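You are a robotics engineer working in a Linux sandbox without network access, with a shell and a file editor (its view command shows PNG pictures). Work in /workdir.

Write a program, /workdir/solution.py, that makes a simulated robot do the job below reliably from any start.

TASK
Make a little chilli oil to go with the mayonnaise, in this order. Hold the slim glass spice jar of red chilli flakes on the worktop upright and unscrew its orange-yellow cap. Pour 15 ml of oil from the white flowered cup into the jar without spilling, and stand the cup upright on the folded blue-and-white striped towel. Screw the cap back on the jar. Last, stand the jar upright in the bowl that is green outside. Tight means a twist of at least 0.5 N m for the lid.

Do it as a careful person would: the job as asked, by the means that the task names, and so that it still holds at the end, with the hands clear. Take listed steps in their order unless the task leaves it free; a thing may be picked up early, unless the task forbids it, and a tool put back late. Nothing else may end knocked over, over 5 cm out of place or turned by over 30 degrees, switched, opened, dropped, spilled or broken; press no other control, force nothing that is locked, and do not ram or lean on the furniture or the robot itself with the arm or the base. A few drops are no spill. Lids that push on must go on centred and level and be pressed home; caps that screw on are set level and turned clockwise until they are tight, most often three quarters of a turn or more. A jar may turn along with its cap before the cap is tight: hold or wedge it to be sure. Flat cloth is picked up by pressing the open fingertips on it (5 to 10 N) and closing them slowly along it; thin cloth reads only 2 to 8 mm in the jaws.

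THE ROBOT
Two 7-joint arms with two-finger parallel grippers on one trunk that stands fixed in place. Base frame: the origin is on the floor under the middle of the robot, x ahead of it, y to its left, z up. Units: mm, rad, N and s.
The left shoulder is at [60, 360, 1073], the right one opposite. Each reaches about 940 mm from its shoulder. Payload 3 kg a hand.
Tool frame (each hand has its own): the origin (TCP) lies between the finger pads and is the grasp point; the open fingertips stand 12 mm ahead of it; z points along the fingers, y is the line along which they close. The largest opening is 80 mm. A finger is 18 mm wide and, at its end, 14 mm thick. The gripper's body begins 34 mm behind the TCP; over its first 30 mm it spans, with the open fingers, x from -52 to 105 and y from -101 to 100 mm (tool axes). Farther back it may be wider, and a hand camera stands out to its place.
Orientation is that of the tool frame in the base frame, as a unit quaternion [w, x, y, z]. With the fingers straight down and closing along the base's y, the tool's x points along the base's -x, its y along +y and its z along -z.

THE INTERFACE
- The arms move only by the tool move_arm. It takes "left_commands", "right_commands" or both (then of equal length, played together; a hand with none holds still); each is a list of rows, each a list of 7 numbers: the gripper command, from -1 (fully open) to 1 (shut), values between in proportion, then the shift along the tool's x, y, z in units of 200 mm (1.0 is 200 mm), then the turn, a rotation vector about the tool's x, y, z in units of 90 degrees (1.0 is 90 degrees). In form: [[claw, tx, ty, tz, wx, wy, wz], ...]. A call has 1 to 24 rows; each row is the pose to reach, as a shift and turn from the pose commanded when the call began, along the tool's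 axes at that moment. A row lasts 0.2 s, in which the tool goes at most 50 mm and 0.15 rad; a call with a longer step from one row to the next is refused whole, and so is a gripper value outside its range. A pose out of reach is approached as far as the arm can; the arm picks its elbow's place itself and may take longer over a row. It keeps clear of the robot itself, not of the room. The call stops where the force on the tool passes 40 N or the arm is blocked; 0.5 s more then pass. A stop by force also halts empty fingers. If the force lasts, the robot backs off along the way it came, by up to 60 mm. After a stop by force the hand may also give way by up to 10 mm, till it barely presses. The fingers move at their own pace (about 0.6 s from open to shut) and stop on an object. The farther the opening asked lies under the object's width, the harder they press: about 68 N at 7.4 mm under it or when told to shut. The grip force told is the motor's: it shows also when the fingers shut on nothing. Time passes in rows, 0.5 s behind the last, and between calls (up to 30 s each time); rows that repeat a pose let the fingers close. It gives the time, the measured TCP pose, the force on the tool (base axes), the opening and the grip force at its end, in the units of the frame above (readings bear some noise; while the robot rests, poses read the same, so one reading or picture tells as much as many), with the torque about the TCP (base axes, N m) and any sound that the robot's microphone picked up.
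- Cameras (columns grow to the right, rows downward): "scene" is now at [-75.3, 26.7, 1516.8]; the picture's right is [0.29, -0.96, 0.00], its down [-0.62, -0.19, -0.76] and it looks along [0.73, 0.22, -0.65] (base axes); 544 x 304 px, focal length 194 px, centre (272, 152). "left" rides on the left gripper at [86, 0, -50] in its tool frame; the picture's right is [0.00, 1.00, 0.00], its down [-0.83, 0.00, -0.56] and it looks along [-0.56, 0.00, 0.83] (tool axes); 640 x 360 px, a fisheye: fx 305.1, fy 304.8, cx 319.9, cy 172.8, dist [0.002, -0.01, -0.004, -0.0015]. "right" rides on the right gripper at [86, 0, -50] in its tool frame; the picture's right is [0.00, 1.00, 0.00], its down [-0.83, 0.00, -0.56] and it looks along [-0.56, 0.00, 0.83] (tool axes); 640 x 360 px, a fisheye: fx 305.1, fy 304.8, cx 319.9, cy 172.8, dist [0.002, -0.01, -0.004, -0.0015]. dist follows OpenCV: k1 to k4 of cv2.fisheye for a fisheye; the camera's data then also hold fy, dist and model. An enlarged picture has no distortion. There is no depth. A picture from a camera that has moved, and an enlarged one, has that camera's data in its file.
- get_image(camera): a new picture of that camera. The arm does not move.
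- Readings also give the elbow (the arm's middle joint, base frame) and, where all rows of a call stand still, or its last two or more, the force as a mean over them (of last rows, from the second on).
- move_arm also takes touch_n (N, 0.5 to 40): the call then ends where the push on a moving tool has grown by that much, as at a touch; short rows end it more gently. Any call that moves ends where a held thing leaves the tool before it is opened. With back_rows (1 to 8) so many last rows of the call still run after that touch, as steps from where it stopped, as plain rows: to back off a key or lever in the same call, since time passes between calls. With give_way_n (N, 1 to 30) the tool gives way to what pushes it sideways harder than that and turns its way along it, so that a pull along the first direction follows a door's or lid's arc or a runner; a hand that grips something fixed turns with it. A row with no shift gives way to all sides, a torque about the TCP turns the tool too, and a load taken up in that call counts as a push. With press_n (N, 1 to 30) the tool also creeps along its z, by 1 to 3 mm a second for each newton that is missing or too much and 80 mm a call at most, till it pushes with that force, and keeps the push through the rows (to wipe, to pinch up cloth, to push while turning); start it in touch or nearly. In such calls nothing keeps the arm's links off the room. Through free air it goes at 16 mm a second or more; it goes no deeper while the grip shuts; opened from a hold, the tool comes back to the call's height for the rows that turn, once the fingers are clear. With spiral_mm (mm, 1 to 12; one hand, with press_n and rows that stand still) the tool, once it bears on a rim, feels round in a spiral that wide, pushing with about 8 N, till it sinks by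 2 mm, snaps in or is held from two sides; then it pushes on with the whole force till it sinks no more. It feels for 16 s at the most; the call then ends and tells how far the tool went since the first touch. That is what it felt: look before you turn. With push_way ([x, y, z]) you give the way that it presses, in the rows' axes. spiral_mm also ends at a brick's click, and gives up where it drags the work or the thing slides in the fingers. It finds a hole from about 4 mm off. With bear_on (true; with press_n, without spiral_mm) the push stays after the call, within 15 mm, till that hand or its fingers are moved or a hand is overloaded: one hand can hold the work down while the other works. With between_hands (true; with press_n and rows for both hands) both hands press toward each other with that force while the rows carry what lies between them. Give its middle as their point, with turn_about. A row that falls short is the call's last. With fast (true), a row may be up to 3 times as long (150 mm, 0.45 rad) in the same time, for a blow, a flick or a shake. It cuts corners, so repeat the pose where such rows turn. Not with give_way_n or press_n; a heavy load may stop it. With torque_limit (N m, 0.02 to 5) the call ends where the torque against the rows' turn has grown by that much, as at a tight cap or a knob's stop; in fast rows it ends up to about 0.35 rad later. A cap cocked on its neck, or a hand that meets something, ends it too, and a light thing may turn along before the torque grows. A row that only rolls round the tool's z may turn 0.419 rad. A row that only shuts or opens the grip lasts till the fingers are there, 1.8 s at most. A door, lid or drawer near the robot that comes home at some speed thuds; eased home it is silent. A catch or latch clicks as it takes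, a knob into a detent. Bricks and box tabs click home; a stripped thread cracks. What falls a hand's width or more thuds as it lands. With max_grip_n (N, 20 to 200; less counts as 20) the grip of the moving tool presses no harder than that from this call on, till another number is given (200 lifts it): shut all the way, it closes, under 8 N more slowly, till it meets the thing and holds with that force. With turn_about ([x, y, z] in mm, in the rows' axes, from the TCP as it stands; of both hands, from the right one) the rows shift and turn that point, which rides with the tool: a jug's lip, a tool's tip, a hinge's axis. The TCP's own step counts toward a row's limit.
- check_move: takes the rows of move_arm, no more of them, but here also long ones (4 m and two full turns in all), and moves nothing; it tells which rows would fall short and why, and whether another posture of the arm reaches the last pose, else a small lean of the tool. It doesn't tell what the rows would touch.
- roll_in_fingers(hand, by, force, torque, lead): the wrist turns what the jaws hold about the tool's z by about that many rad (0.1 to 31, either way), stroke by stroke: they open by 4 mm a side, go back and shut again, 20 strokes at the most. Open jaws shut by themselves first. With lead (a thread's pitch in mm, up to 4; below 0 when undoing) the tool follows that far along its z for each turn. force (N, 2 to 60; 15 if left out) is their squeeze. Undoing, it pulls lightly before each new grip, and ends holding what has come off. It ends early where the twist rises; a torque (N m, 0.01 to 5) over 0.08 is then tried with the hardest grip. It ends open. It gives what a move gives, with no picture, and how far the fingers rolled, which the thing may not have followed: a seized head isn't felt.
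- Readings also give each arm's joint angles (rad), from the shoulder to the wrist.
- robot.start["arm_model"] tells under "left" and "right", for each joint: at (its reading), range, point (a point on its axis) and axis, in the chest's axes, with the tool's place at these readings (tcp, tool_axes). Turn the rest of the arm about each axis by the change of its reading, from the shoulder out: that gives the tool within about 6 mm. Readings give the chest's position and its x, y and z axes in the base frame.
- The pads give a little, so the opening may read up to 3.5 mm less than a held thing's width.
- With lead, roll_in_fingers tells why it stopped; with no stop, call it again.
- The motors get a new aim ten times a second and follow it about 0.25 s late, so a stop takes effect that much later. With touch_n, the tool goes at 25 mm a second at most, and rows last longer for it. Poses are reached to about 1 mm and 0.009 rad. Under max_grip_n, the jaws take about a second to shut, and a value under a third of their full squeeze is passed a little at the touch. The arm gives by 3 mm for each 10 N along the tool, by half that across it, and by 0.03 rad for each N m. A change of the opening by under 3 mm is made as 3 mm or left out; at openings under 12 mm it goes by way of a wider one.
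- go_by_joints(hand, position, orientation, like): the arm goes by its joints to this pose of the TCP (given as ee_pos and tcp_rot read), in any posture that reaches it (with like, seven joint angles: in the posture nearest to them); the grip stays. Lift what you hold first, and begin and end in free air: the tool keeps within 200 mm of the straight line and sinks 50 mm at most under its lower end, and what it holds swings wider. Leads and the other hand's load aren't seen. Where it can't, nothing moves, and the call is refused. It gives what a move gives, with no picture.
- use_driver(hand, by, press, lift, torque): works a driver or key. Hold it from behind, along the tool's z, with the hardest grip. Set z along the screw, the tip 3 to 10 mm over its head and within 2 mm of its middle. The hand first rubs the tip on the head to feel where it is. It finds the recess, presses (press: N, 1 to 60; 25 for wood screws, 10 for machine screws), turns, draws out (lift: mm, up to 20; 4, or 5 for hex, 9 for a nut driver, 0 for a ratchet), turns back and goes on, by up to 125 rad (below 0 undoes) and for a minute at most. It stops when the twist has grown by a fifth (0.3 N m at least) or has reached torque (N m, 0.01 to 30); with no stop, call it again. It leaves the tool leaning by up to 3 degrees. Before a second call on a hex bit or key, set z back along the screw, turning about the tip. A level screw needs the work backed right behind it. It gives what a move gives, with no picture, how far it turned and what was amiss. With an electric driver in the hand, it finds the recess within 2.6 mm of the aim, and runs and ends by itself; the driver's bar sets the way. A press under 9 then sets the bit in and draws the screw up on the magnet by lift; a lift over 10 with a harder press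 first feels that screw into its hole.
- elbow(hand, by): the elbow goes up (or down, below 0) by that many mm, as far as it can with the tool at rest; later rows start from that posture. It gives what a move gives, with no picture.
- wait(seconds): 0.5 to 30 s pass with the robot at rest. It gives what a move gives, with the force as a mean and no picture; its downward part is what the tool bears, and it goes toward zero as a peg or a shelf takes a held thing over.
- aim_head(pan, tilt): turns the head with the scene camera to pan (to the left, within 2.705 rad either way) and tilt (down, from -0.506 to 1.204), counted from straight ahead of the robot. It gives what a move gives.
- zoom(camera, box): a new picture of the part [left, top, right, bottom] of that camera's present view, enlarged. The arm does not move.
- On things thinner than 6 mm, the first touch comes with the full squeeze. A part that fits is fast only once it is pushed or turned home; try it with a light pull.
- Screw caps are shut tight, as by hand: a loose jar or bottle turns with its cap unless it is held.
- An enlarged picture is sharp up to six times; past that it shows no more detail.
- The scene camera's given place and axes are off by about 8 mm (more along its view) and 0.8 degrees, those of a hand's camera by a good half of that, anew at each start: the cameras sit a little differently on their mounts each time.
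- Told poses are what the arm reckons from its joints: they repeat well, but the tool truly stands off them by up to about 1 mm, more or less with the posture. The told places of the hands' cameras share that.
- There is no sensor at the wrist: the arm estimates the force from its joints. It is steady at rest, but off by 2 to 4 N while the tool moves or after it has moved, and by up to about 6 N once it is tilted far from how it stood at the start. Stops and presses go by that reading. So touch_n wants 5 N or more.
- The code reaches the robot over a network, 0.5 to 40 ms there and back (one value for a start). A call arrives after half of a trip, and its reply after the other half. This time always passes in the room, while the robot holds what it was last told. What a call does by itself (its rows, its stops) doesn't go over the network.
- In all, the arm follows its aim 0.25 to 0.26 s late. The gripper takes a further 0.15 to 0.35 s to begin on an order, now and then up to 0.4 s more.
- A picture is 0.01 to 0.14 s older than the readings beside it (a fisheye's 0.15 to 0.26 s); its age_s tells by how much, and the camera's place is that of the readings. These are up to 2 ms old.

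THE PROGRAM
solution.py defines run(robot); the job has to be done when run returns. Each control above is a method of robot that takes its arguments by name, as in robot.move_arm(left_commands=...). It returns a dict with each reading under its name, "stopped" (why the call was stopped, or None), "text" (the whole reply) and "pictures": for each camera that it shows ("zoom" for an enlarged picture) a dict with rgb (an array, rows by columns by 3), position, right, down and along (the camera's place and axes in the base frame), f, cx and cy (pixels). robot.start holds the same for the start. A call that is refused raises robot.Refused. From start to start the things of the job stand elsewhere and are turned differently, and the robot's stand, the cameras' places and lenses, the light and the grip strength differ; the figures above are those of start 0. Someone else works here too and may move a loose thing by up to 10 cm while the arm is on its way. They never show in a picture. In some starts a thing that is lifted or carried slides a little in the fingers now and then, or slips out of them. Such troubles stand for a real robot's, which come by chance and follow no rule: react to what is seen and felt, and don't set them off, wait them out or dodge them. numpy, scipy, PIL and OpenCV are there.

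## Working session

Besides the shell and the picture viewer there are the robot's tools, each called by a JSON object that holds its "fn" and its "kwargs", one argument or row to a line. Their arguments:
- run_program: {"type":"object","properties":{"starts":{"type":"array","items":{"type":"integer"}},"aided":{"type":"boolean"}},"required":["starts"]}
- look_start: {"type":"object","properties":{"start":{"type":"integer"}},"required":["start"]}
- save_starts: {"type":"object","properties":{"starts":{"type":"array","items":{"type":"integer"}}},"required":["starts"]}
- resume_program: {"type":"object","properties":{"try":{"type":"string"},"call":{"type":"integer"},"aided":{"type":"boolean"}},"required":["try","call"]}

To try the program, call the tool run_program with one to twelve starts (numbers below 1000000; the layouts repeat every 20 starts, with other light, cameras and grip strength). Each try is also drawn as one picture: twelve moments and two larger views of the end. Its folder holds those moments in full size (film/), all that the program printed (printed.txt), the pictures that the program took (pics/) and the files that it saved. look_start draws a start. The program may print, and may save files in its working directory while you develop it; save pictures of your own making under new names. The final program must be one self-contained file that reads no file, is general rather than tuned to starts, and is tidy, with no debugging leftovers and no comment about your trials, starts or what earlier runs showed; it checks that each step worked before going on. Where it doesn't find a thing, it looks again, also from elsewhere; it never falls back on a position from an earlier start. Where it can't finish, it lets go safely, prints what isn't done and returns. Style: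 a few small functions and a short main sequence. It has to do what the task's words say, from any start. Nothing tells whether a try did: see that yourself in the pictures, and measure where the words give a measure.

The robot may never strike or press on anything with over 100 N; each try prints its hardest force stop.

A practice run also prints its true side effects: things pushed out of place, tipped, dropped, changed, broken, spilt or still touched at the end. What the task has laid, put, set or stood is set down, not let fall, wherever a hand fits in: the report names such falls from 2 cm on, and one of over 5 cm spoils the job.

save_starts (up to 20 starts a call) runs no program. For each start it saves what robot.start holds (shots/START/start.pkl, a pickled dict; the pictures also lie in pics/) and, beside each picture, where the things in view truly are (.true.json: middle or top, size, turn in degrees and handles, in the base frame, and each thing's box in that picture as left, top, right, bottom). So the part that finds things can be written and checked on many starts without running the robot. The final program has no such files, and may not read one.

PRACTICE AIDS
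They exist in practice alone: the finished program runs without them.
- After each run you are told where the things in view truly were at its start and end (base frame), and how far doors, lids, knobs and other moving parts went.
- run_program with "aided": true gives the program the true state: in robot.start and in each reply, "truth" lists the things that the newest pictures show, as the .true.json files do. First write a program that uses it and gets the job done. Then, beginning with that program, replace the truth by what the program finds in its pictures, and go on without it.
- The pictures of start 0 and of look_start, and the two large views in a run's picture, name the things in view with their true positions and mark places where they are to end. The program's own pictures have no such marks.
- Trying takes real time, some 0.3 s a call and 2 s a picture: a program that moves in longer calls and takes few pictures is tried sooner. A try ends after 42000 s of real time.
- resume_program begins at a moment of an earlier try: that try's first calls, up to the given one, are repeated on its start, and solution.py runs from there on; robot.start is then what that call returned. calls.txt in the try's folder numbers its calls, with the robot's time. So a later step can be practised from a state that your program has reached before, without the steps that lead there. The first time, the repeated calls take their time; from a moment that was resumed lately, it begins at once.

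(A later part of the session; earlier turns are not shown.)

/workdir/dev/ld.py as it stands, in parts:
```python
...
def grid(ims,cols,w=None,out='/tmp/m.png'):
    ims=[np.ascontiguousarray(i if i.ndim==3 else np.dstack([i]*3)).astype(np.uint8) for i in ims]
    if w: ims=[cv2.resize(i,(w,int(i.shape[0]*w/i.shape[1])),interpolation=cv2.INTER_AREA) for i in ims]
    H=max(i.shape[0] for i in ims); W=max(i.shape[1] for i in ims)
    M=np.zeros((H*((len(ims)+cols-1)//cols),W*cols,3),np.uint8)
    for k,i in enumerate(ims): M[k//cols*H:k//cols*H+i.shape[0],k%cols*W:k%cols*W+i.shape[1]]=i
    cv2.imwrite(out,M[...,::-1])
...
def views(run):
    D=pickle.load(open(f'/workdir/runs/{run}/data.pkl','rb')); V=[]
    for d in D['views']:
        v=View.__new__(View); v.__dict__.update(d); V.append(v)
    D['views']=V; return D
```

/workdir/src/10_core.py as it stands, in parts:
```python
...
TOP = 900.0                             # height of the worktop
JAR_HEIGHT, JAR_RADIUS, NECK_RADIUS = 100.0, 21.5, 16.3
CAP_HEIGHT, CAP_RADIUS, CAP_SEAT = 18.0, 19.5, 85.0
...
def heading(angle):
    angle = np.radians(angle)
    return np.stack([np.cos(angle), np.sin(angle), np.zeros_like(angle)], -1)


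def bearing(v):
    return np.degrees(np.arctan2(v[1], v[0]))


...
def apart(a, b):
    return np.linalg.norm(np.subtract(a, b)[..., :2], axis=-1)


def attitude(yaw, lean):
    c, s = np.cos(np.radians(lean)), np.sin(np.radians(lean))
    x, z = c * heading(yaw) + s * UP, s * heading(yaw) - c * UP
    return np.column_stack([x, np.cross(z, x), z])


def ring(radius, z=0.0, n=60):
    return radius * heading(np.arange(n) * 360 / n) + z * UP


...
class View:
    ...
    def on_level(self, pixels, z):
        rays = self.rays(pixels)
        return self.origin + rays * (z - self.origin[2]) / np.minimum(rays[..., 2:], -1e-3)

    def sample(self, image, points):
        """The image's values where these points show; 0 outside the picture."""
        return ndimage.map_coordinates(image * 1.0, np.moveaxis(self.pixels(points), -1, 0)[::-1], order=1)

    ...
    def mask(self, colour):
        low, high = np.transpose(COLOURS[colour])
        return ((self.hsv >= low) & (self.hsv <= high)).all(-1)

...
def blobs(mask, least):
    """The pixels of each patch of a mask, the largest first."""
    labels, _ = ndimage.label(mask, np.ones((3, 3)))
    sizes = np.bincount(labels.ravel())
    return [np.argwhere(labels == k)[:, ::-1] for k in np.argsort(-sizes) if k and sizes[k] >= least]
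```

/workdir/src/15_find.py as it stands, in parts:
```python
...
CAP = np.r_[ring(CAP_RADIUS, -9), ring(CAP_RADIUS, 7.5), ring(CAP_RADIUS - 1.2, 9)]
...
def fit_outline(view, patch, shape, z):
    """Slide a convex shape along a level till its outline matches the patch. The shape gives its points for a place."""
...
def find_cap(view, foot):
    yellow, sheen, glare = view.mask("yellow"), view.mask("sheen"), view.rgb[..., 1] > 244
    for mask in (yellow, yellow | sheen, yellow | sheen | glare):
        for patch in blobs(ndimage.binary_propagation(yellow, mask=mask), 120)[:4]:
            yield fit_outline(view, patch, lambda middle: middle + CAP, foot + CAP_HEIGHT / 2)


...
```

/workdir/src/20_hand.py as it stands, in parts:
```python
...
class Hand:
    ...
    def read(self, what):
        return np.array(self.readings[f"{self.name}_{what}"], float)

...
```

```bash
cd /workdir && cat src/60_pour.py src/90_main.py; cat dev/hooks.py dev/ld.py dev/build.sh dev/lg.sh dev/sub.py dev/t_resume.py
```

```text
# ---------------------------------------------------------------- the oil

DOSE = 15.0                             # ml
ML_PER_MM = 3.25                        # of the oil's depth in the cup
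CUP_DEPTH, BRIM = 82.5, 1.25            # the oil stops running when it stands this high over the lip
POURING_LEAN, POURING_GRIP = 44, 12     # the fingers take the cup this far under its rim
CUP_VIEW = [165, 50, 475, 360]          # the part of the hand's picture that shows the held cup


def tilt_for(depth, brim):
    """The tilt at which oil that deep in the upright cup stands so high over the lip."""
    tilts, x = np.radians(np.arange(85, 10, -0.5))[:, None], np.linspace(-CUP_BORE, CUP_BORE, 200)
    depths = np.maximum(CUP_DEPTH - (CUP_BORE - x) * np.tan(tilts) + brim / np.cos(tilts), 0)
    return np.interp(depth, np.average(depths, 1, np.sqrt(CUP_BORE ** 2 - x ** 2)), np.degrees(tilts[:, 0]))


class HeldCup:
    """The cup in the left hand, as the hand's camera sees it. It must still stand when this is made."""

    def __init__(self, hand, rim):
        self.hand = hand
        self.upright = standing = hand.pose[4]          # the hand's lean at which the cup is upright
        self.rim = hand.axes.T @ (rim - hand.place)     # the rim's middle, in tool axes
        self.skew = 0.0                                 # how far the camera sees an upright cup lean
        self.gauge()
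        self.skew, self.upright = standing - self.upright, standing

    def axes(self):
        """Toward the lip, sideways and toward the cup's floor."""
        return attitude(self.hand.pose[3], self.hand.pose[4] - self.upright)

    def match_rim(self, view, near):
        """Places that the rim's middle may have slid to, and how well the picture shows it at each."""
        middles = near + lattice(np.arange(-8, 8.1, 0.25), np.arange(-1, 1.1, 0.5), np.arange(-4, 9, 0.5)) @ self.axes().T
        rims = np.array([ring(CUP_BORE, n=40), ring(CUP_RADIUS, n=40)]) @ self.axes().T
        return middles, view.follows(middles[:, None, None] + rims).mean((1, 2))

    def gauge(self):
        """Measure how the upright cup sits in the fingers, and how deep its oil is."""
        self.hand.call("wait", seconds=4)
        view = self.hand.look_closely(CUP_VIEW)
        middles, scores = self.match_rim(view, self.hand.place + self.hand.axes @ self.rim)
        rim, rim_share = fit_circle(view, middles[scores.argmax()], self.axes(), CUP_BORE, 6)
        oil, oil_share = fit_circle(view, rim + OVER_OIL * self.axes()[:, 2], np.eye(3), CUP_BORE, 30)
        if rim_share < 0.3 or oil_share < 0.5:
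            raise Trouble("the oil cannot be gauged")
        yaw, lean = self.hand.pose[3:]
        self.upright = lean + self.skew - np.degrees(np.arctan2((oil - rim) @ heading(yaw), (rim - oil)[2]))
        self.rim = self.hand.axes.T @ (rim - self.hand.place)
        self.seen = view.axes.T @ (middles[scores.argmax()] - view.origin)
        self.depth = CUP_DEPTH - np.linalg.norm(oil - rim)

    def has_slid(self):
        view = self.hand.look_closely(CUP_VIEW)
        before = view.origin + view.axes @ self.seen
        middles, scores = self.match_rim(view, before)
        return scores.max() > scores[np.linalg.norm(middles - before, axis=1) < 0.8].max() + 0.1

    def pose(self, mouth, yaw, tilt, back=0.0):
        """The hand's pose for this tilt: the lip as near the mouth's middle as the cup's wall lets it."""
        c, s = np.cos(np.radians(tilt)), np.sin(np.radians(tilt))
        rise = min((2.5 + (NECK_RADIUS - 3) * c) / max(s, 0.1), 12)
        short = NECK_RADIUS + (2.5 - rise * s) / c + max(0, 8 - tilt / 4) + back
        rim = at(mouth, TOP + JAR_HEIGHT + rise) - short * heading(yaw) - CUP_RADIUS * attitude(yaw, -tilt)[:, 0]
        return np.r_[rim - attitude(yaw, self.upright - tilt) @ self.rim, yaw, self.upright - tilt]

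    def tip(self, mouth, yaw, keep):
        """Tilt slowly till only this depth of oil can stay, let it run, and come upright again."""
        brink, last = tilt_for(self.depth, -2), tilt_for(keep, BRIM)
        tilt = 0.0
        try:
            for _ in range(40):
                quick = tilt < brink - 1
                goal = min(tilt + 20, brink) if quick else min(tilt + 1, (tilt + last) / 2 + 0.15)
                tilts = np.linspace(tilt, goal, 12 if quick else 6)[1:]
                steady = self.hand.follow([self.pose(mouth, yaw, t, max(0, 15 - t / 2)) for t in tilts])
                tilt = self.upright - self.hand.pose[4]
                if not steady or self.has_slid():
                    return
                if tilt > last - 0.15:
                    return self.hand.call("wait", seconds=5)
        finally:
            self.hand.follow([self.pose(mouth, yaw, t) for t in np.linspace(tilt, max(tilt - 12, 0), 5)[1:]])
            self.hand.call("wait", seconds=1.5)
            self.hand.follow([self.pose(mouth, yaw, t, max(0, 15 - t / 2)) for t in np.linspace(max(tilt - 12, 0), 0, 22)])


def pouring_poses(mouth, yaw):
    """Roughly where the hand is before, during and at the end of a pour."""
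    return [posed(mouth - back * heading(yaw), TOP + height, yaw, POURING_LEAN - tilt)
            for back, height, tilt in ((110, 98, 0), (62, 98, 0), (25, 130, 55), (8, 143, 78))]


def ways_to_pour(kitchen, place, handle, mouth):
    """Poses that take the cup at this place with its handle toward the wrist, each with the yaw to pour at."""
    bulks = kitchen.others(kitchen.cup, kitchen.jar)
    options = [(yaw, wrap(handle + 180 + off - yaw), off) for yaw in (235, 60) for off in (0, 20, -20, 40, -40)]
    for yaw, turn, _ in sorted(options, key=lambda option: abs(option[1]) + abs(option[2]) / 2):
        pose, pouring = posed(place, place[2] - POURING_GRIP, yaw + turn, POURING_LEAN), pouring_poses(mouth, yaw)
        if (abs(turn) < 80 and room([pose, backed(pose, 60)], [*bulks, *kitchen.jar.bulk(mouth)]) > 10
                and room(pouring, bulks) > 10 and kitchen.left.can(backed(pose, 60), pose, raised(pose, LIFT), *pouring)):
            yield pose, yaw


def move_cup_aside(kitchen, mouth, poses):
    """Stand the cup clear of these poses, and so that the left hand can take it to pour."""
    cup = kitchen.cup
    spots = [at(spot, TOP + CUP_HEIGHT) for spot in kitchen.bare_spots(55, (380, 800), (-300, 330))
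             if apart(spot, mouth) > 165 and gap(spot, kitchen.others(cup)) > cup.radius + 30
             and room(poses, [(spot, cup.radius, TOP + CUP_HEIGHT)]) > 20]
    spots.sort(key=lambda spot: apart(spot, cup.place) + 4 * max(apart(spot, kitchen.left.shoulder) - 700, 0))
    for spot in spots[:40]:
        handles = [handle for handle in (30, 60, 90) if any(ways_to_pour(kitchen, spot, handle, mouth))]
        if handles:
            cup.handle += shift(kitchen, cup, spot, [wrap(handle - cup.handle) for handle in handles])
            return
    raise Trouble("there is no free place for the cup")


def take_cup(kitchen):
    """Take the cup as for pouring; if it stands wrong for that, move it first. Returns the yaw to pour at."""
    cup, jar = kitchen.cup, kitchen.jar
    for again in (False, True):
        if again:
            move_cup_aside(kitchen, jar.place, [posed(jar.place, CLEAR, 0, 0)])
        for pose, yaw in ways_to_pour(kitchen, cup.place, cup.handle, jar.place):
            take(kitchen.left, cup, pose)
            return yaw
    raise Trouble("the left hand cannot take the cup")


def towel_is_under(hand, towel):
    """The held cup hides much of the towel: its stripes must show ahead of the cup, and nowhere far from it."""
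    view = hand.look()
    stripes = ndimage.binary_opening(view.mask("blue"), np.ones((2, 2)))
    reach = apart(view.on_level(np.argwhere(stripes)[:, ::-1], towel.place[2]), towel.place)
    return np.sum(reach < 75) > 100 and np.mean(reach > towel.radius + 20) < 0.05


# ---------------------------------------------------------------- the job
# Each step can be taken up again from wherever a mishap has left the things.

def open_jar(kitchen):
    if kitchen.jar.state == "tight":
        clear_work_spot(kitchen)
    if kitchen.jar.state != "open":
        grip_jar_and_cap(kitchen, STROKE)
        kitchen.jar.state = "loose"
        unscrew(kitchen.right)
        clear_hands(kitchen)
        lay_cap_down(kitchen)


def pour_oil(kitchen):
    hand, cup, jar = kitchen.left, kitchen.cup, kitchen.jar
    yaw = take_cup(kitchen)
    held = HeldCup(hand, cup.place)
    kitchen.oil_to_keep = kitchen.oil_to_keep or held.depth - DOSE / ML_PER_MM
    start, beside = raised(hand.pose, LIFT), held.pose(jar.place, yaw, 0, back=50)
    carry(hand, cup, [start, *kitchen.way(cup, start, beside)])
    for _ in range(6):
        held.gauge()
        if (held.depth - kitchen.oil_to_keep) * ML_PER_MM < 2:
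            return carry(hand, cup, [held.pose(jar.place, yaw, 0, back=50)])
        carry(hand, cup, [held.pose(jar.place, yaw, 0, back=15)])
        before = jar.place
        if not jar.spot([hand.look()]) or apart(jar.place, before) > 10:
            raise Trouble("the jar is not where it was")
        held.tip(jar.place, yaw, kitchen.oil_to_keep)
    raise Trouble("the oil does not run")


def stand_cup_on_towel(kitchen):
    hand, cup, towel = kitchen.left, kitchen.cup, kitchen.towel
    if not hand.trail:
        if apart(cup.place, towel.place) < 40:
            return
        take_cup(kitchen)
        carry(hand, cup, [raised(hand.pose, LIFT)])
    start, rim = hand.pose, towel.place + CUP_HEIGHT * UP
    handle = cup.handle - hand.trail[0][3]
    ends = [posed(rim, rim[2] - POURING_GRIP, start[3] + turn, start[4]) for turn in (0, -30, 30, -60, 60, -90, 90)]
    ends.sort(key=lambda end: -min(room(kitchen.work_poses, cup.bulk(rim, end[3] + handle)), 15))
    end = next((end for end in ends if room([end, backed(end, 60)], kitchen.others(cup)) > 10
                and hand.can(start, raised(end, 15), backed(end, 60))), None)
    if end is None:
        raise Trouble("the cup cannot be brought to the towel")
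    carry(hand, cup, [raised(start, end[2] + 15 - start[2])])
    carry(hand, cup, kitchen.way(cup, hand.pose, raised(end, 15)))
    if not towel_is_under(hand, towel):
        raise Trouble("the towel is not where it was")
    set_down(hand, end)
    let_go(hand)
    cup.handle = end[3] + handle
    confirm(hand, cup, rim)


def shut_jar(kitchen):
    if kitchen.jar.state == "open":
        put_cap_on(kitchen)
    grip_jar_and_cap(kitchen, -STROKE)
    turn = tighten(kitchen.right, kitchen.left)
    clear_hands(kitchen)
    if turn < 170:
        open_jar(kitchen)
        raise Trouble("the cap sat askew")
    kitchen.jar.state = "tight"


def stand_jar_in_bowl(kitchen):
    jar, bowl = kitchen.jar, kitchen.bowl
    if apart(jar.place, bowl.place) < 30:
        return
    over = BOWL_HEIGHT + 18 - BOWL_FLOOR
    hand, start, end = take_from_above(kitchen, jar, TOP + GRIP_CAP, at(bowl.place, TOP + BOWL_FLOOR + GRIP_CAP), lift=over)
    beside = posed(bowl.place + 125 * unit(at(start, 0) - at(end, 0)), start[2] + LIFT, *end[3:])
    carry(hand, jar, [raised(start, LIFT), *kitchen.way(jar, raised(start, LIFT), beside),
                      raised(beside, end[2] + over - beside[2]), raised(end, over)])
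    before = bowl.place
    if not bowl.spot([hand.look()]):
        raise Trouble("the bowl is not where it was")
    end = moved(end, bowl.place - before)
    carry(hand, jar, [raised(end, over), raised(end, 25)])
    set_down(hand, end)
    let_go(hand)
    confirm(hand, jar, bowl.place)


def persist(kitchen, step, tries=8):
    """Do a step; after a mishap let go, look at everything again and take it up anew. True once it is done."""
    for attempt in range(tries):
        try:
            if attempt:
                kitchen.survey()
            step(kitchen)
            return True
        except Trouble as trouble:
            print(f"{step.__name__}: {trouble}")
            with suppress(Trouble):
                clear_hands(kitchen)
    return False


def run(robot):
    kitchen = Kitchen(robot)
    steps = [Kitchen.survey, open_jar, pour_oil, stand_cup_on_towel, shut_jar, stand_jar_in_bowl]
    while steps and persist(kitchen, steps[0]):
        steps.pop(0)
    print("Not done: " + ", ".join(step.__name__.replace("_", " ") for step in steps) if steps else "All done.")


# ================= dev hooks
import pickle,time,traceback,zlib
def true_places(T):
    T={t['name']:t for t in T}; o={}
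    if 'flowered cup' in T: c=T['flowered cup']; o['cup']=np.array(c['centre'])-2.7*heading(c['yaw'])-12.2*heading(c['yaw']+90); o['handle']=c['yaw']+57.5
    for k,n in (('jar','chilli flakes jar'),('towel','folded tea towel'),('bowl','green bowl'),('cap','lid'),('scale','kitchen scale')):
        if n in T: o[k]=np.array(T[n]['centre']); o[k+'_rot']=(T[n].get('yaw'),T[n].get('tilt'))
    return o,T
DEV={'views':[],'truth':[],'seen':{}}
LOG=open('log.txt','w')
def log(*a): print(*a,file=LOG,flush=True)
np.set_printoptions(precision=1,suppress=True,linewidth=200)
_call=Hand.call
def _mycall(h,tool,**a):
    r=_call(h,tool,**a)
    if 'truth' in r and r.get('pictures'): DEV['truth']=r['truth']; DEV['seen'].update(true_places(r['truth'])[0])
    if tool in('move_arm','wait'):
        st=[f.name for f in traceback.extract_stack()][-6:-1]
        log(f"{h.readings['clock']:.1f}",h.name[0],'/'.join(n for n in st if n not in('follow','move','run','_mycall')),h.pose.round(1),'op',h.read('opening'),'F',h.read('wrist_force'),'Mz',h.read('moment')[2],{k:v for k,v in a.items() if 'commands' not in k} or '',('STOP '+str(r['stopped'])) if r['stopped'] else '',[l for l in r['text'].split('\n') if ":" not in l[:22] and l.strip() and "joints allow" not in l] or '')
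    return r
Hand.call=_mycall
def rec(h,v):
    T=true_places(h.readings.get('truth',[]))[0]
    DEV['views'].append(dict(v.__dict__,tcp=h.place,tool=h.axes,lens=h.lens,hand=h.name,truth=T,opening=h.read('opening'),step=DEV.get('step'),clock=h.readings['clock'],tag=[f.name for f in traceback.extract_stack()][-4])); v.tool=h.axes; v.hand=h.name; log('  view',len(DEV['views'])-1,{k:T[k] for k in('cap','cap_rot','jar','jar_rot','cup') if k in T}); return v
_look=Hand.look; Hand.look=lambda h:rec(h,_look(h))
_lc=Hand.look_closely; Hand.look_closely=lambda h,b:rec(h,_lc(h,b))
_spot=Thing.spot
def _myspot(t,views):
    r=_spot(t,views); T=true_places(DEV['truth'])[0] if len(views)==1 else DEV['seen']
    e=(t.place-T[t.name])@attitude(bearing(views[0].tool[:,1])+90,0) if r and t.name in T else None
    log('  spot',t.name,len(views),t.place if r else 'NOT',getattr(t,'state',getattr(t,'handle','')),'' if e is None else f'err {e[0]:.1f} {e[1]:.1f}')
    return r
Thing.spot=_myspot
_g=HeldCup.gauge
def _myg(c): _g(c); log('  gauge depth %.2f upright %.2f'%(c.depth,c.upright),c.rim); DEV.setdefault('depths',[]).append(round(float(c.depth),2))
HeldCup.gauge=_myg
_p=persist
def persist(k,step,tries=8):
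    DEV['step']=step.__name__; log('=====',step.__name__); DEV['k']=k
    try:
        if 'before' in DEV: DEV['before'](k,step.__name__)
        ok=_p(k,step,tries)
    except Exception as e:
        print('CRASH',repr(e),[(f.name,f.lineno) for f in traceback.extract_tb(e.__traceback__)][1:]); ok=False
    if not ok or step.__name__=='stand_jar_in_bowl':
        print('t',round(k.left.readings['clock']),'depths',DEV.get('depths')); dump()
    return ok
def dump(): pickle.dump({a:b for a,b in DEV.items() if a not in('k','before')},open('data.pkl','wb'))
_call2=Hand.call
def _sounds(h,tool,**a):
    r=_call2(h,tool,**a)
    for l in r['text'].split('\n'):
        if any(w in l for w in('sound','heard','microphone','thud','crack','click')): log('  SOUND',l); print('SOUND',round(h.readings['clock']),l[:80])
    return r
Hand.call=_sounds
import pickle,glob,sys,time,numpy as np,cv2
for f in sorted(glob.glob('/workdir/src/[0-9]*.py')): exec(open(f).read())
np.set_printoptions(precision=2, suppress=True, linewidth=200)
def padcal(V,P0=np.array([0,46,2.])):
    v=V[0]
    B=np.max([p.rgb.max(2)/np.percentile(p.rgb.max(2)[:,120:520],85) for p in V],0)
    bl=blobs(ndimage.binary_opening(B<0.45,np.ones((7,7))),500)
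    A=[];b=[]
    for side in (-1,1):
        pad=P0*[1,side,1]
        u=v.pixels(v.tcp+v.tool@pad)
        p=min(bl,key=lambda p:np.linalg.norm(p.mean(0)-u))
        d=unit(v.rays(p).mean(0)@v.tool)
        M=np.eye(3)-np.outer(d,d); A.append(M); b.append(M@pad)
    return np.linalg.lstsq(np.vstack(A),np.hstack(b),rcond=None)[0]-[86,0,-50]
def data(s,run='008',P0=None):
    D=pickle.load(open(f'/workdir/runs/{run}_start{s}/data.pkl','rb'))
    for k,d in D['views'].items():
        v=View.__new__(View); v.__dict__.update(d); D['views'][k]=v
    if P0 is not None:
        for h,names in (('L',['sL','jarL','cupL']),('R',['sR','cupR'])):
            lens=padcal([D['views'][n] for n in names if n in D['views']],P0)
            for n,v in D['views'].items():
                if h in n: v.origin=v.origin+v.tool@lens
    return D
S8=[0,3,4,5,7,9,12,13,17,18]
def grid(ims,cols,w=None,out='/tmp/m.png'):
    ims=[np.ascontiguousarray(i if i.ndim==3 else np.dstack([i]*3)).astype(np.uint8) for i in ims]
    if w: ims=[cv2.resize(i,(w,int(i.shape[0]*w/i.shape[1])),interpolation=cv2.INTER_AREA) for i in ims]
    H=max(i.shape[0] for i in ims); W=max(i.shape[1] for i in ims)
    M=np.zeros((H*((len(ims)+cols-1)//cols),W*cols,3),np.uint8)
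    for k,i in enumerate(ims): M[k//cols*H:k//cols*H+i.shape[0],k%cols*W:k%cols*W+i.shape[1]]=i
    cv2.imwrite(out,M[...,::-1])
def draw(im,v,P,col=(255,0,255),k=1):
    for u in v.pixels(P).reshape(-1,2): cv2.circle(im,(int(round((u[0]+.5)*k-.5)),int(round((u[1]+.5)*k-.5))),1,col,-1)
def views(run):
    D=pickle.load(open(f'/workdir/runs/{run}/data.pkl','rb')); V=[]
    for d in D['views']:
        v=View.__new__(View); v.__dict__.update(d); V.append(v)
    D['views']=V; return D
#!/bin/bash
# usage: dev/build.sh [extra files...]  -> solution.py
cd /workdir; cat src/[0-9]*.py "$@" > solution.py; python3 -m py_compile solution.py
#!/bin/bash
# lg.sh RUN STEP FROM TO [width]
sed -n "/===== $2/,\$p" runs/$1/log.txt | grep -v "^  view\|park/\|/park" | sed 's/persist\///g; s/take_from_above/tfa/; s/STOP stopped in/STOP/; s/the force on the tool changed.*/touch/; s/; the commanded.*//; s/([a-z]* hand)://; s/  */ /g; s/\[ /[/g' | sed -n "$3,$4p" | cut -c1-${5:-150}
def sub(f,a,b):
    f='/workdir/src/'+f; s=open(f).read(); assert s.count(a)==1,(f,a,s.count(a)); open(f,'w').write(s.replace(a,b,1))
def hands(robot):
    rd=dict(robot.start); rd['pictures']={n:robot.get_image(camera=n)['pictures'][n] for n in ('left','right')}
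    class Rb:
        start=rd
        def __getattr__(s,n): return getattr(robot,n)
    k=Kitchen(Rb())
    for h in (k.left,k.right):
        o=h.read('opening'); h.claw=1.0 if h.read('grip_force')>10 else 1-o/40
        if o<79: h.brightest=0.0; h.lens=np.zeros(3)
    return k
```

```bash
cd /workdir && ls runs | tail -30 && cat runs/025_start118/printed.txt | cut -c1-200 | head -40; echo ----; cat runs/025_start120/printed.txt | cut -c1-200 | head -40; echo ----; cat runs/025_start100/printed.txt | cut -c1-200 | head -40
```

```text
023_start100
023_start102
023_start103
023_start104
023_start105
023_start106
023_start108
023_start110
024_start100
024_start102
024_start110
024_start111
024_start112
024_start114
024_start115
024_start116
024_start118
024_start119
025_start100
025_start102
025_start112
025_start118
025_start120
025_start123
025_start125
025_start126
025_start128
025_start133
025_start134
025_start136
open_jar: the jar slipped or met something
open_jar: the jar is nowhere to be seen
open_jar: the jar is nowhere to be seen
open_jar: the jar is nowhere to be seen
open_jar: the jar is nowhere to be seen
open_jar: the jar is nowhere to be seen
open_jar: the jar is nowhere to be seen
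open_jar: the jar is nowhere to be seen
t 500 depths None
Not done: open jar, pour oil, stand cup on towel, shut jar, stand jar in bowl
----
open_jar: the jar slipped or met something
open_jar: the left hand did not get through
open_jar: the left hand did not get through
open_jar: the left hand did not get through
open_jar: the left hand did not get through
open_jar: the left hand did not get through
open_jar: the left hand did not get through
open_jar: the left hand did not get through
t 114 depths None
Not done: open jar, pour oil, stand cup on towel, shut jar, stand jar in bowl
----
open_jar: the cup slipped or met something
open_jar: the jar slipped or met something
pour_oil: the cup is not where it was
pour_oil: the cup is not where it was
pour_oil: the cup is not where it was
pour_oil: the cup is not where it was
pour_oil: the cup is not where it was
pour_oil: the cup is not where it was
pour_oil: the cup is not where it was
pour_oil: the cup is not where it was
t 518 depths None
Not done: pour oil, stand cup on towel, shut jar, stand jar in bowl
```

```bash
cd /workdir && grep -h -B3 -A3 "slipped" runs/02[2-5]_start*/printed.txt | head -60; grep -l "slipped" runs/0[12]*_start*/printed.txt
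```

```text
open_jar: there is no room for the hands at the jar
open_jar: the jar slipped or met something
open_jar: there is no room for the hands at the jar
open_jar: there is no room for the hands at the jar
open_jar: there is no room for the hands at the jar
--
open_jar: the jar slipped or met something
open_jar: the jar slipped or met something
t 590 depths [20.84, 20.72, 20.84, 16.68]
All done.
--
stand_jar_in_bowl: the jar slipped or met something
t 554 depths [23.28, 23.41, 19.74, 18.48]
All done.
--
open_jar: the cup slipped or met something
open_jar: the jar slipped or met something
pour_oil: the cup is not where it was
pour_oil: the cup is not where it was
pour_oil: the cup is not where it was
--
survey: the cup is nowhere to be seen
stand_jar_in_bowl: the jar slipped or met something
t 642 depths [22.63, 22.33, 18.01]
All done.
--
open_jar: the jar slipped or met something
open_jar: the jar is nowhere to be seen
open_jar: the jar is nowhere to be seen
open_jar: the jar is nowhere to be seen
--
open_jar: the jar slipped or met something
open_jar: the left hand did not get through
open_jar: the left hand did not get through
open_jar: the left hand did not get through
runs/015_start12/printed.txt
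runs/016_start1/printed.txt
runs/016_start13/printed.txt
runs/016_start17/printed.txt
runs/016_start3/printed.txt
runs/016_start7/printed.txt
runs/016_start9/printed.txt
runs/023_start102/printed.txt
runs/023_start105/printed.txt
runs/024_start114/printed.txt
runs/025_start100/printed.txt
runs/025_start112/printed.txt
runs/025_start118/printed.txt
runs/025_start120/printed.txt
```

```bash
cd /workdir && for r in 023_start102 023_start105 024_start114 025_start100 025_start112 025_start118 025_start120; do echo "== $r"; grep -n "carry" runs/$r/log.txt | awk '{ for(i=1;i<=NF;i++) if($i=="op"){ if ($(i+1)<10) {print NR": "$0; } } }' | sed 's/persist\///g; s/  */ /g' | cut -c1-230; done
```

```text
== 023_start102
7: 83:110.0 r shift/carry/_sounds [ 661.3 -77.8 1021.5 204.8 0.5] op 0.0 F [ 0.1 -0.3 -1.9] Mz -0.05 STOP stopped in row 4 (right hand): the held thing left the tool; the commanded pose is now the measured one ['stopped in row 4 (
== 023_start105
1: 26:28.6 l shift/carry/_sounds [ 751.8 126.3 1020.8 161.1 0. ] op 0.0 F [ 0.6 -0.1 -0.6] Mz -0.04 STOP stopped in row 4 (left hand): the held thing left the tool; the commanded pose is now the measured one ['stopped in row 4 (le
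3: 57:71.2 l shift/carry/_sounds [ 601.7 104.6 1022.4 154.6 0. ] op 9.5 F [ 0.6 -0.8 -1. ] Mz -0.12 STOP stopped in row 10 (left hand): the held thing left the tool; the commanded pose is now the measured one ['stopped in row 10 (
== 024_start114
== 025_start100
1: 26:30.5 l shift/carry/_sounds [588. -44.2 997.5 96.1 0.1] op 0.0 F [-0.7 -1.2 -0.7] Mz 0.0 STOP stopped in row 4 (left hand): the held thing left the tool; the commanded pose is now the measured one ['stopped in row 4 (left han
== 025_start112
21: 388:579.2 r stand_jar_in_bowl/carry/_sounds [ 566.5 -34.4 1021.5 207.7 -0.2] op 0.0 F [-0.2 0.8 -0.3] Mz -0.05 STOP stopped in row 6 (right hand): the held thing left the tool; the commanded pose is now the measured one ['stop
== 025_start118
5: 50:68.2 l shift/carry/_sounds [ 770.8 89.8 1021.6 158.2 -15.2] op 0.0 F [ 3.1 1. -1.5] Mz -0.07 STOP stopped in row 6 (left hand): the held thing left the tool; the commanded pose is now the measured one ['stopped in row 6 (lef
== 025_start120
4: 45:61.0 l shift/carry/_sounds [ 891.9 295. 1022.4 175.7 -14.7] op 0.0 F [-0.3 2. 2.1] Mz 0.01 STOP stopped in row 4 (left hand): the held thing left the tool; the commanded pose is now the measured one ['left hand out of reach,
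```

```bash
cd /workdir && grep -n -B6 -A8 "carry.*op [0-9]\.[0-9] " runs/025_start118/log.txt | sed 's/persist\///g; s/  */ /g' | cut -c1-250 | head -40; ls runs/025_start118 runs/025_start118/film; cat runs/025_start118/calls.txt | sed -n 1,5p
```

```text
44- spot jar 1 [843.4 152.8 994. ] tight err 0.3 -1.3
45-60.0 l shift/take_from_above/take/grip/_sounds [ 826.9 155.5 1053.9 165. -15. ] op 53.1 F [ 0.9 1.1 -0.8] Mz 0.07 
46-61.3 l take_from_above/take/_sounds [ 834.9 154.5 1030.2 165. -15. ] op 53.1 F [ 0.7 0.1 -1.3] Mz -0.09 
47-63.6 l take_from_above/take/_sounds [843.3 153.8 995.7 165.1 -14.9] op 53.1 F [-0.1 0.5 -1.1] Mz 0.03 {'touch_n': 12} 
48-65.3 l shift/take_from_above/take/grip/_sounds [843.3 153.8 995.8 165.1 -14.9] op 38.7 F [ 0. 0.5 -1.1] Mz 0.03 
49-66.6 l shift/carry/_sounds [ 843. 152.4 1021.1 165.1 -14.9] op 38.7 F [ 1.9 1.2 -2.6] Mz -0.04 
50:68.2 l shift/carry/_sounds [ 770.8 89.8 1021.6 158.2 -15.2] op 0.0 F [ 3.1 1. -1.5] Mz -0.07 STOP stopped in row 6 (left hand): the held thing left the tool; the commanded pose is now the measured one ['stopped in row 6 (left hand): the held thing
51-69.3 l clear_hands/let_go/grip/_sounds [ 771.2 90.2 1021.3 158.3 -15. ] op 14.1 F [ 2.2 0.9 -1.6] Mz -0.04 
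52-71.3 l clear_hands/let_go/_sounds [ 756.2 95.8 1079.4 158.2 -15.2] op 14.1 F [ 2.2 -0.5 -3.7] Mz 0.07 
53-72.6 l clear_hands/let_go/grip/_sounds [ 756.2 95.8 1079.4 158.2 -15.2] op 80.0 F [ 2.1 -0.5 -3.7] Mz 0.07 
54-73.7 r park/travel/_sounds [ 420.3 -400.3 1220.3 180.1 0.2] op 80.0 F [-0.3 -1.6 -0.2] Mz 0.05 
55-74.8 l park/travel/_sounds [ 756.6 96.4 1090.2 158.2 -15.2] op 80.0 F [ 2.5 1.1 -3.1] Mz -0.07 
56-78.4 l park/travel/_sounds [ 420.1 398.6 1221.5 180.1 0.2] op 80.0 F [ 2.1 -0.3 -0.4] Mz 0.04 
57-80.9 r survey/travel/_sounds [ 539.8 -190. 1219.6 179.8 30. ] op 80.0 F [-1.2 -1.4 0.3] Mz -0.14 
58- view 8 {'cap': array([734., 34., 922.]), 'cap_rot': (147.0, 90), 'jar': array([758., 71., 922.]), 'jar_rot': (147.0, 90), 'cup': array([737.4, 296.1, 943. ])}
runs/025_start118:
calls.txt
data.pkl
film
film.png
log.txt
pics
printed.txt
solution.py

runs/025_start118/film:
00_0s.png
01_27s.png
02_53s.png
03_78s.png
04_106s.png
05_135s.png
06_172s.png
07_218s.png
08_271s.png
09_339s.png
10_421s.png
11_500s.png
1 2.2 s move_arm
2 2.2 s get_image
3 4.4 s move_arm
4 4.4 s get_image
5 6.3 s move_arm
```

```bash
cd /workdir && sed -n 36,56p runs/025_start120/log.txt | sed 's/persist\///g; s/  */ /g' | cut -c1-520
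```

```text
50.4 l sight/travel/_sounds [ 890.3 319.3 1089.7 177.5 -15.1] op 80.0 F [-1.5 -0.3 0.3] Mz 0.1 
51.6 l sight/travel/_sounds [ 889.4 317.5 1054.3 177.1 -15.1] op 80.0 F [-0.1 -0.8 -0.5] Mz 0.07 
 view 6 {'cap': array([907., 316., 994.]), 'cap_rot': (56.0, 0), 'jar': array([907., 316., 950.]), 'jar_rot': (56.0, 0), 'cup': array([746.1, 246.7, 943. ])}
 spot jar 1 [907.4 316.1 994. ] tight err -0.4 0.1
52.9 l shift/take_from_above/take/grip/_sounds [ 889.4 317.5 1054.4 177. -15.1] op 52.8 F [-0.1 -0.7 -0.5] Mz 0.08 
54.2 l take_from_above/take/_sounds [ 898.6 316.2 1029.8 177. -15.1] op 52.8 F [ 0.1 -0.5 0.2] Mz 0.06 
56.5 l take_from_above/take/_sounds [907.7 317. 996.2 176.9 -14.9] op 52.8 F [ 0.6 -0.3 0.2] Mz 0.06 {'touch_n': 12} 
58.2 l shift/take_from_above/take/grip/_sounds [907.7 316.9 996.2 176.9 -14.9] op 38.8 F [ 0.6 -0.6 0.2] Mz 0.06 
59.7 l shift/carry/_sounds [ 905.7 316.1 1020.2 177. -15. ] op 38.8 F [-0.8 1. -2.7] Mz 0.04 
61.0 l shift/carry/_sounds [ 891.9 295. 1022.4 175.7 -14.7] op 0.0 F [-0.3 2. 2.1] Mz 0.01 STOP stopped in row 4 (left hand): the held thing left the tool; the commanded pose is now the measured one ['left hand out of reach, approached as far as the arm can: row 3 (row 3: joint 4 at its end (1 is at the shoulder); short by 18.0 mm and 0.017 rad)', 'stopped in row 4 (left hand): the held thing left the tool; the commanded pose is now the measured one']
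62.1 l clear_hands/let_go/grip/_sounds [ 891.6 295.1 1022.9 175.7 -14.6] op 14.0 F [-0.4 1.7 1. ] Mz -0.01 
64.0 l clear_hands/let_go/_sounds [ 877.7 296.3 1081. 175.7 -14.7] op 14.0 F [-0.4 -0.2 -1.4] Mz -0.15 
65.5 l clear_hands/let_go/grip/_sounds [ 877.7 296.3 1080.9 175.7 -14.7] op 80.0 F [-0.5 -0.3 -1.4] Mz -0.15 
66.6 r park/travel/_sounds [ 419.6 -399.3 1219.7 179.8 -0.2] op 80.0 F [ 0.2 -0.4 -0.4] Mz -0.18 
67.7 l park/travel/_sounds [ 876.2 296.2 1089.8 175.7 -14.6] op 80.0 F [-0.3 -0.7 -1.5] Mz -0.1 
68.5 l park/travel/_sounds [ 874.2 296.6 1090.7 175.7 -14.6] op 80.0 F [-0.4 -0.4 -0.8] Mz 0.07 ['left hand out of reach, approached as far as the arm can: row 1 (row 1: joint 4 at its end (1 is at the shoulder); short by 16.0 mm and 0.0 rad)']
71.0 r survey/travel/_sounds [ 539.7 -189.9 1220.3 180.2 30. ] op 80.0 F [-0.2 -0.3 -0.4] Mz -0.01 
 view 7 {'cap': array([871., 184., 922.]), 'cap_rot': (-177.0, 90), 'jar': array([869., 228., 922.]), 'jar_rot': (-177.0, 90), 'cup': array([746.1, 246.7, 943. ])}
71.8 l survey/travel/_sounds [ 867.9 295.5 1093.9 175.8 -13. ] op 80.0 F [-0.1 -0.9 -0.9] Mz 0.12 ['left hand out of reach, approached as far as the arm can: row 1 (row 1: joint 4 at its end (1 is at the shoulder); short by 11.0 mm and 0.017 rad)']
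74.3 r park/travel/_sounds [ 419.9 -399.8 1219.4 180.1 0.2] op 80.0 F [ 0.6 1.4 -0.4] Mz -0.04 
75.0 l park/travel/_sounds [ 867.2 295.5 1095.2 175.7 -12.6] op 80.0 F [-0.3 0.4 -1.1] Mz 0.08 ['left hand out of reach, approached as far as the arm can: row 1 (row 1: joint 4 at its end (1 is at the shoulder); short by 18.0 mm and 0.0 rad)']
```

```bash
cd /workdir && cat > /tmp/a.py <<'E'
exec(open('dev/ld.py').read())
V=views('025_start118')['views']
for i,v in enumerate(V[:24]): print(i,v.hand,v.tag,v.step,v.tcp.round(0))
grid([V[i].rgb for i in (8,9,10,11,13,14)],2,640)
E
python3 /tmp/a.py
```

```text
0 right persist survey [ 540. -190. 1220.]
1 left persist survey [ 540.  259. 1220.]
2 right persist survey [ 610. -121. 1221.]
3 left persist survey [ 639.  211. 1220.]
4 left take open_jar [ 733.  -66. 1023.]
5 left take open_jar [ 732.  -74. 1023.]
6 left shift open_jar [ 726.  275. 1021.]
7 left take open_jar [ 827.  156. 1054.]
8 right persist open_jar [ 540. -190. 1220.]
9 left persist open_jar [ 540.  260. 1220.]
10 right persist open_jar [ 610. -120. 1221.]
11 left persist open_jar [ 640.  210. 1220.]
12 right persist open_jar [ 560. -330. 1221.]
13 left persist open_jar [ 620.   90. 1221.]
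14 left persist open_jar [ 701.  131. 1221.]
15 left persist open_jar [ 640.  380. 1221.]
16 left persist open_jar [ 470.  330. 1220.]
17 right persist open_jar [ 469.  -39. 1219.]
18 right persist open_jar [ 480. -300. 1220.]
19 right persist open_jar [ 542. -190. 1219.]
20 left persist open_jar [ 540.  260. 1220.]
21 right persist open_jar [ 610. -120. 1221.]
22 left persist open_jar [ 640.  210. 1220.]
23 right persist open_jar [ 560. -331. 1219.]
```

View /tmp/m.png

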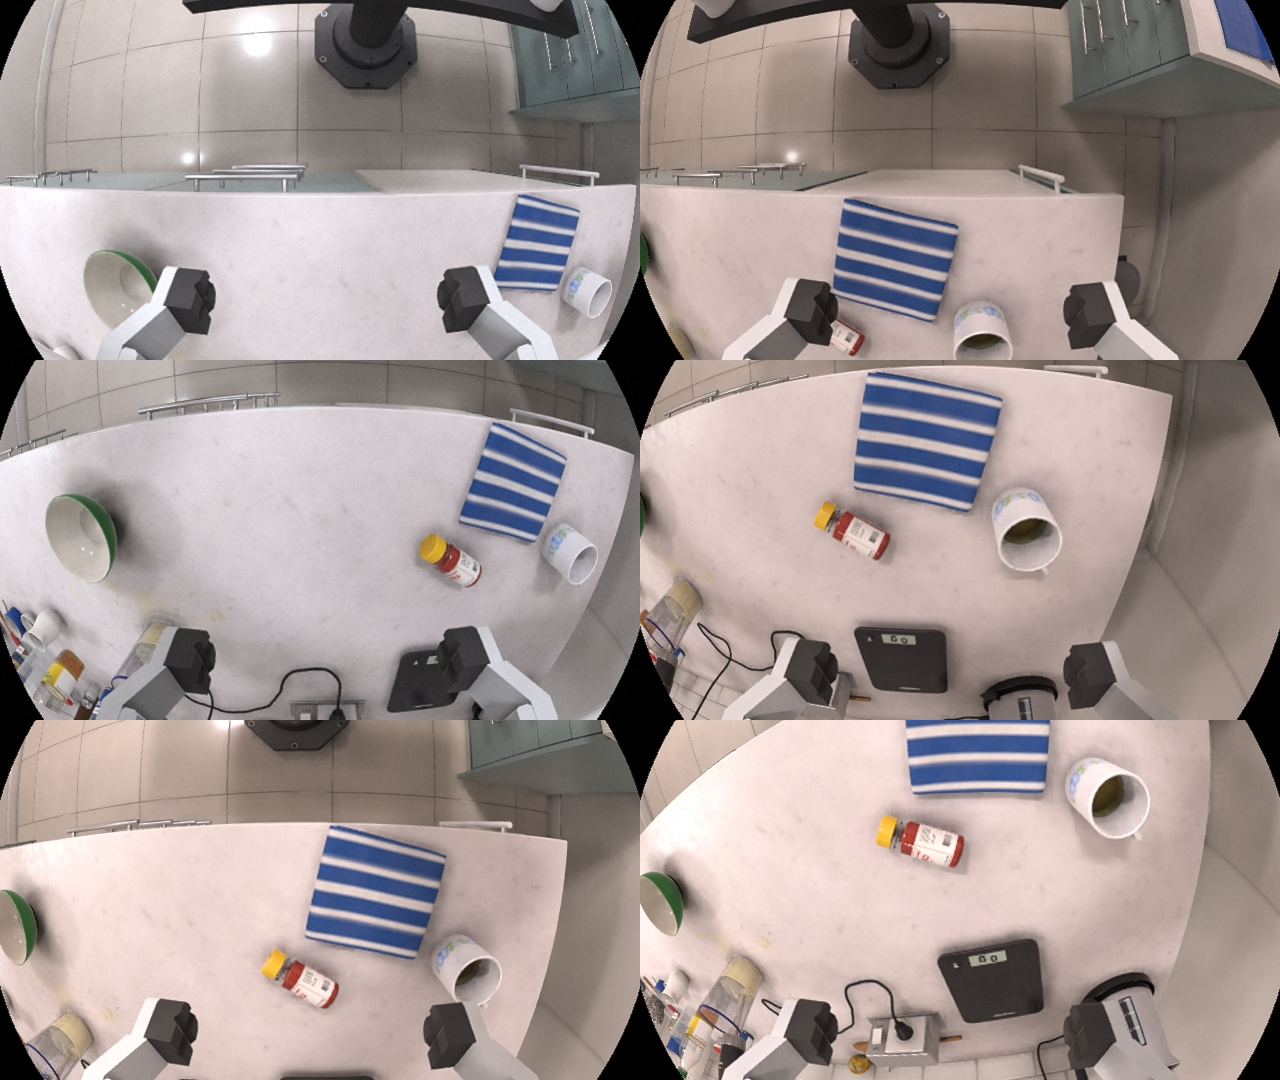

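```bash
cd /workdir; grep -n " 6[5-9]\.[0-9] s\| 7[0-9]\.[0-9] s" runs/025_start118/calls.txt; echo; grep -n " 5[89]\.[0-9] s\| 6[0-9]\.[0-9] s" runs/025_start120/calls.txt; cat > /tmp/a.py <<'E'
exec(open('dev/ld.py').read())
def find_fallen_jar(view):
    red = np.argwhere(view.mask("red"))[:, ::-1]
    body = view.on_level(red, TOP + JAR_RADIUS)
    for patch in blobs(view.mask("yellow"), 120)[:4]:
        cap = view.on_level(patch.mean(0), TOP + JAR_RADIUS)
        near = apart(body, cap) < 115
        if near.sum() > 100:
            for foot in bearing(body[near].mean(0) - cap) + np.arange(-12, 13, 3):
                shape = np.r_[CAP, ring(JAR_RADIUS - 1, 18), ring(JAR_RADIUS - 1, 91)] @ attitude(foot, 90).T
                place, score = fit_outline(view, np.r_[patch, red[near]], lambda middle: middle + shape, cap[2])
                yield np.r_[place, foot], score
for run,idx in (('025_start118',[0,1,2,3,7,8,9,10,11,12,13,14,15,16,17,18]),('025_start120',range(0,10))):
    V=views(run)['views']
    for i in idx:
        if i>=len(V): continue
        v=V[i]; t=time.time(); r=list(find_fallen_jar(v)); dt=time.time()-t
        b=max(r,key=lambda x:x[1]) if r else None
        T=v.truth
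        st=max([s for _,s in find_cap(v,TOP+CAP_SEAT)],default=None)
        print(run,i,v.hand,b,'truth',T.get('cap'),None if 'jar' not in T or 'cap' not in T else round(bearing(T['jar']-T['cap']),1),'standing',st if st is None else round(st,2),round(dt,2))
E
python3 /tmp/a.py
```

```text
74:74 65.3 s move_arm
75:75 66.6 s move_arm
76:76 68.2 s move_arm
77:77 69.3 s move_arm
78:78 71.3 s move_arm
79:79 72.6 s move_arm
80:80 73.7 s move_arm
81:81 74.8 s move_arm
82:82 78.4 s move_arm

56:56 58.2 s move_arm
57:57 59.7 s move_arm
58:58 61.0 s move_arm
59:59 62.1 s move_arm
60:60 64.0 s move_arm
61:61 65.5 s move_arm
62:62 66.6 s move_arm
63:63 67.7 s move_arm
64:64 68.5 s move_arm
025_start118 0 right None truth [844. 154. 994.] 0.0 standing None 0.04
025_start118 1 left None truth [844. 154. 994.] 0.0 standing None 0.04
025_start118 2 right (array([ 921.38,  227.67,  921.5 , -143.15]), np.float64(0.32789265321463523)) truth [844. 154. 994.] 0.0 standing 0.79 0.08
025_start118 3 left (array([920.1 , 133.48, 921.5 , 166.3 ]), np.float64(0.2731725022412672)) truth [844. 154. 994.] 0.0 standing 0.84 0.07
025_start118 7 left (array([939.83, 129.04, 921.5 , 166.25]), np.float64(-0.7695157311446486)) truth [844. 154. 994.] 0.0 standing 0.91 0.08
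025_start118 8 right None truth [734.  34. 922.] 57.0 standing None 0.04
025_start118 9 left None truth [734.  34. 922.] 57.0 standing None 0.04
025_start118 10 right (array([720.92,  16.33, 921.5 ,  57.35]), np.float64(-3.342856538350979)) truth [734.  34. 922.] 57.0 standing -0.5 0.07
025_start118 11 left (array([732.11,  32.06, 921.5 ,  57.44]), np.float64(0.6674349890121886)) truth [734.  34. 922.] 57.0 standing -1.82 0.08
025_start118 12 right (array([723.12,  17.52, 921.5 ,  60.64]), np.float64(-2.1822978820818775)) truth None None standing 0.11 0.07
025_start118 13 left (array([733.02,  31.38, 921.5 ,  57.76]), np.float64(0.7266784794959926)) truth [734.  34. 922.] 57.0 standing -1.38 0.07
025_start118 14 left (array([732.42,  32.49, 921.5 ,  57.69]), np.float64(0.7251454839652043)) truth [734.  34. 922.] 57.0 standing -1.84 0.07
025_start118 15 left None truth None None standing -1.67 0.04
025_start118 16 left (array([729.83,  30.62, 921.5 ,  57.09]), np.float64(0.6819485430032418)) truth None None standing -2.26 0.08
025_start118 17 right (array([715.98,  20.02, 921.5 ,  47.37]), np.float64(-3.7577062640363783)) truth [734.  34. 922.] 57.0 standing -0.55 0.07
025_start118 18 right None truth None None standing -0.17 0.04
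025_start120 0 right None truth None None standing None 0.04
025_start120 1 left None truth [907. 316. 994.] 0.0 standing None 0.04
025_start120 2 right (array([1008.5 ,  436.92,  921.5 , -134.02]), np.float64(0.3481582022769566)) truth [907. 316. 994.] 0.0 standing 0.76 0.07
025_start120 3 left (array([ 995.84,  341.61,  921.5 , -171.41]), np.float64(0.2227523642055491)) truth [907. 316. 994.] 0.0 standing 0.8 0.08
025_start120 4 left None truth None None standing None 0.04
025_start120 5 left (array([1045.02,  294.85,  921.5 ,  165.63]), np.float64(-0.0042392788078220445)) truth [907. 316. 994.] 0.0 standing 0.91 0.08
025_start120 6 left (array([1009.57,  313.42,  921.5 ,  180.31]), np.float64(-0.7715797258569959)) truth [907. 316. 994.] 0.0 standing 0.91 0.08
025_start120 7 right None truth [871. 184. 922.] 92.6 standing None 0.04
025_start120 8 right None truth [871. 184. 922.] 92.6 standing None 0.04
025_start120 9 right None truth [871. 184. 922.] 92.6 standing None 0.04
```

```bash
cd /workdir && cat > /tmp/a.py <<'E'
exec(open('dev/ld.py').read())
def find_foot(view, cap):
    """The bearing from a fallen jar's cap to its foot, where the flakes show beyond the label."""
    angles = np.arange(0, 360, 2.0)
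    ends = cap + heading(angles)[:, None] * np.arange(70, 90, 2.0)[:, None]
    return bearing(view.sample(view.mask("red"), ends).sum(1) @ heading(angles))
def find_fallen_jar(view):
    for patch in blobs(view.mask("yellow"), 120)[:4]:
        lying = CAP @ attitude(find_foot(view, view.on_level(patch.mean(0), TOP + JAR_RADIUS)), 90).T
        yield fit_outline(view, patch, lambda middle: middle + lying, TOP + JAR_RADIUS)
for run,idx in (('025_start118',[0,1,2,3,7,8,9,10,11,12,13,14,15,16,17,18]),('025_start120',range(0,7))):
    V=views(run)['views']
    for i in idx:
        if i>=len(V): continue
        v=V[i]; t=time.time(); r=list(find_fallen_jar(v)); dt=time.time()-t
        b=max(r,key=lambda x:x[1]) if r else None
        T=v.truth
        print(run,i,v.hand,b and (b[0],round(b[1],2),round(find_foot(v,b[0]),1)),'truth',T.get('cap'),None if 'jar' not in T or 'cap' not in T else round(bearing(T['jar']-T['cap']),1),round(dt,2))
# false alarms on standing jars in first surveys
import os
worst=[]
for d in sorted(glob.glob('runs/02[45]_start*')):
    V=views(os.path.basename(d))['views'][:4]
    worst.append(max([s for v in V for p,s in find_fallen_jar(v) if 280<p[0]<1050],default=-9))
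print(np.round(worst,2))
E
python3 /tmp/a.py
```

```text
025_start118 0 right None truth [844. 154. 994.] 0.0 0.04
025_start118 1 left None truth [844. 154. 994.] 0.0 0.04
025_start118 2 right (array([917.56, 226.04, 921.5 ]), np.float64(0.55), np.float64(-140.9)) truth [844. 154. 994.] 0.0 0.05
025_start118 3 left (array([915.85, 134.79, 921.5 ]), np.float64(0.26), np.float64(166.7)) truth [844. 154. 994.] 0.0 0.05
025_start118 7 left (array([936.2 , 125.88, 921.5 ]), np.float64(-1.09), np.float64(163.0)) truth [844. 154. 994.] 0.0 0.05
025_start118 8 right None truth [734.  34. 922.] 57.0 0.04
025_start118 9 left None truth [734.  34. 922.] 57.0 0.04
025_start118 10 right (array([734.06,  36.61, 921.5 ]), np.float64(0.31), np.float64(0.0)) truth [734.  34. 922.] 57.0 0.05
025_start118 11 left (array([731.11,  31.28, 921.5 ]), np.float64(0.44), np.float64(61.0)) truth [734.  34. 922.] 57.0 0.04
025_start118 12 right (array([734.45,  39.16, 921.5 ]), np.float64(0.41), np.float64(0.0)) truth None None 0.04
025_start118 13 left (array([732.95,  31.92, 921.5 ]), np.float64(0.3), np.float64(68.0)) truth [734.  34. 922.] 57.0 0.04
025_start118 14 left (array([731.53,  31.96, 921.5 ]), np.float64(0.34), np.float64(62.4)) truth [734.  34. 922.] 57.0 0.04
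025_start118 15 left None truth None None 0.04
025_start118 16 left (array([729.12,  29.3 , 921.5 ]), np.float64(0.35), np.float64(55.4)) truth None None 0.04
025_start118 17 right (array([734.94,  36.72, 921.5 ]), np.float64(0.46), np.float64(0.0)) truth [734.  34. 922.] 57.0 0.04
025_start118 18 right (array([734.2 ,  37.94, 921.5 ]), np.float64(0.75), np.float64(0.0)) truth None None 0.05
025_start120 0 right None truth None None 0.04
025_start120 1 left None truth [907. 316. 994.] 0.0 0.04
025_start120 2 right (array([1003.23,  432.53,  921.5 ]), np.float64(0.32), np.float64(-130.5)) truth [907. 316. 994.] 0.0 0.05
025_start120 3 left (array([993.58, 342.65, 921.5 ]), np.float64(0.4), np.float64(-170.1)) truth [907. 316. 994.] 0.0 0.05
025_start120 4 left None truth None None 0.04
025_start120 5 left (array([1040.13,  302.19,  921.5 ]), np.float64(-0.84), np.float64(170.7)) truth [907. 316. 994.] 0.0 0.04
025_start120 6 left (array([1005.17,  309.01,  921.5 ]), np.float64(-0.91), np.float64(174.5)) truth [907. 316. 994.] 0.0 0.04
[0.45 0.59 0.66 0.48 0.43 0.56 0.41 0.32 0.5  0.43 0.53 0.49 0.42 0.55 0.4  0.51 0.48 0.49 0.34 0.48 0.36 0.37]
```

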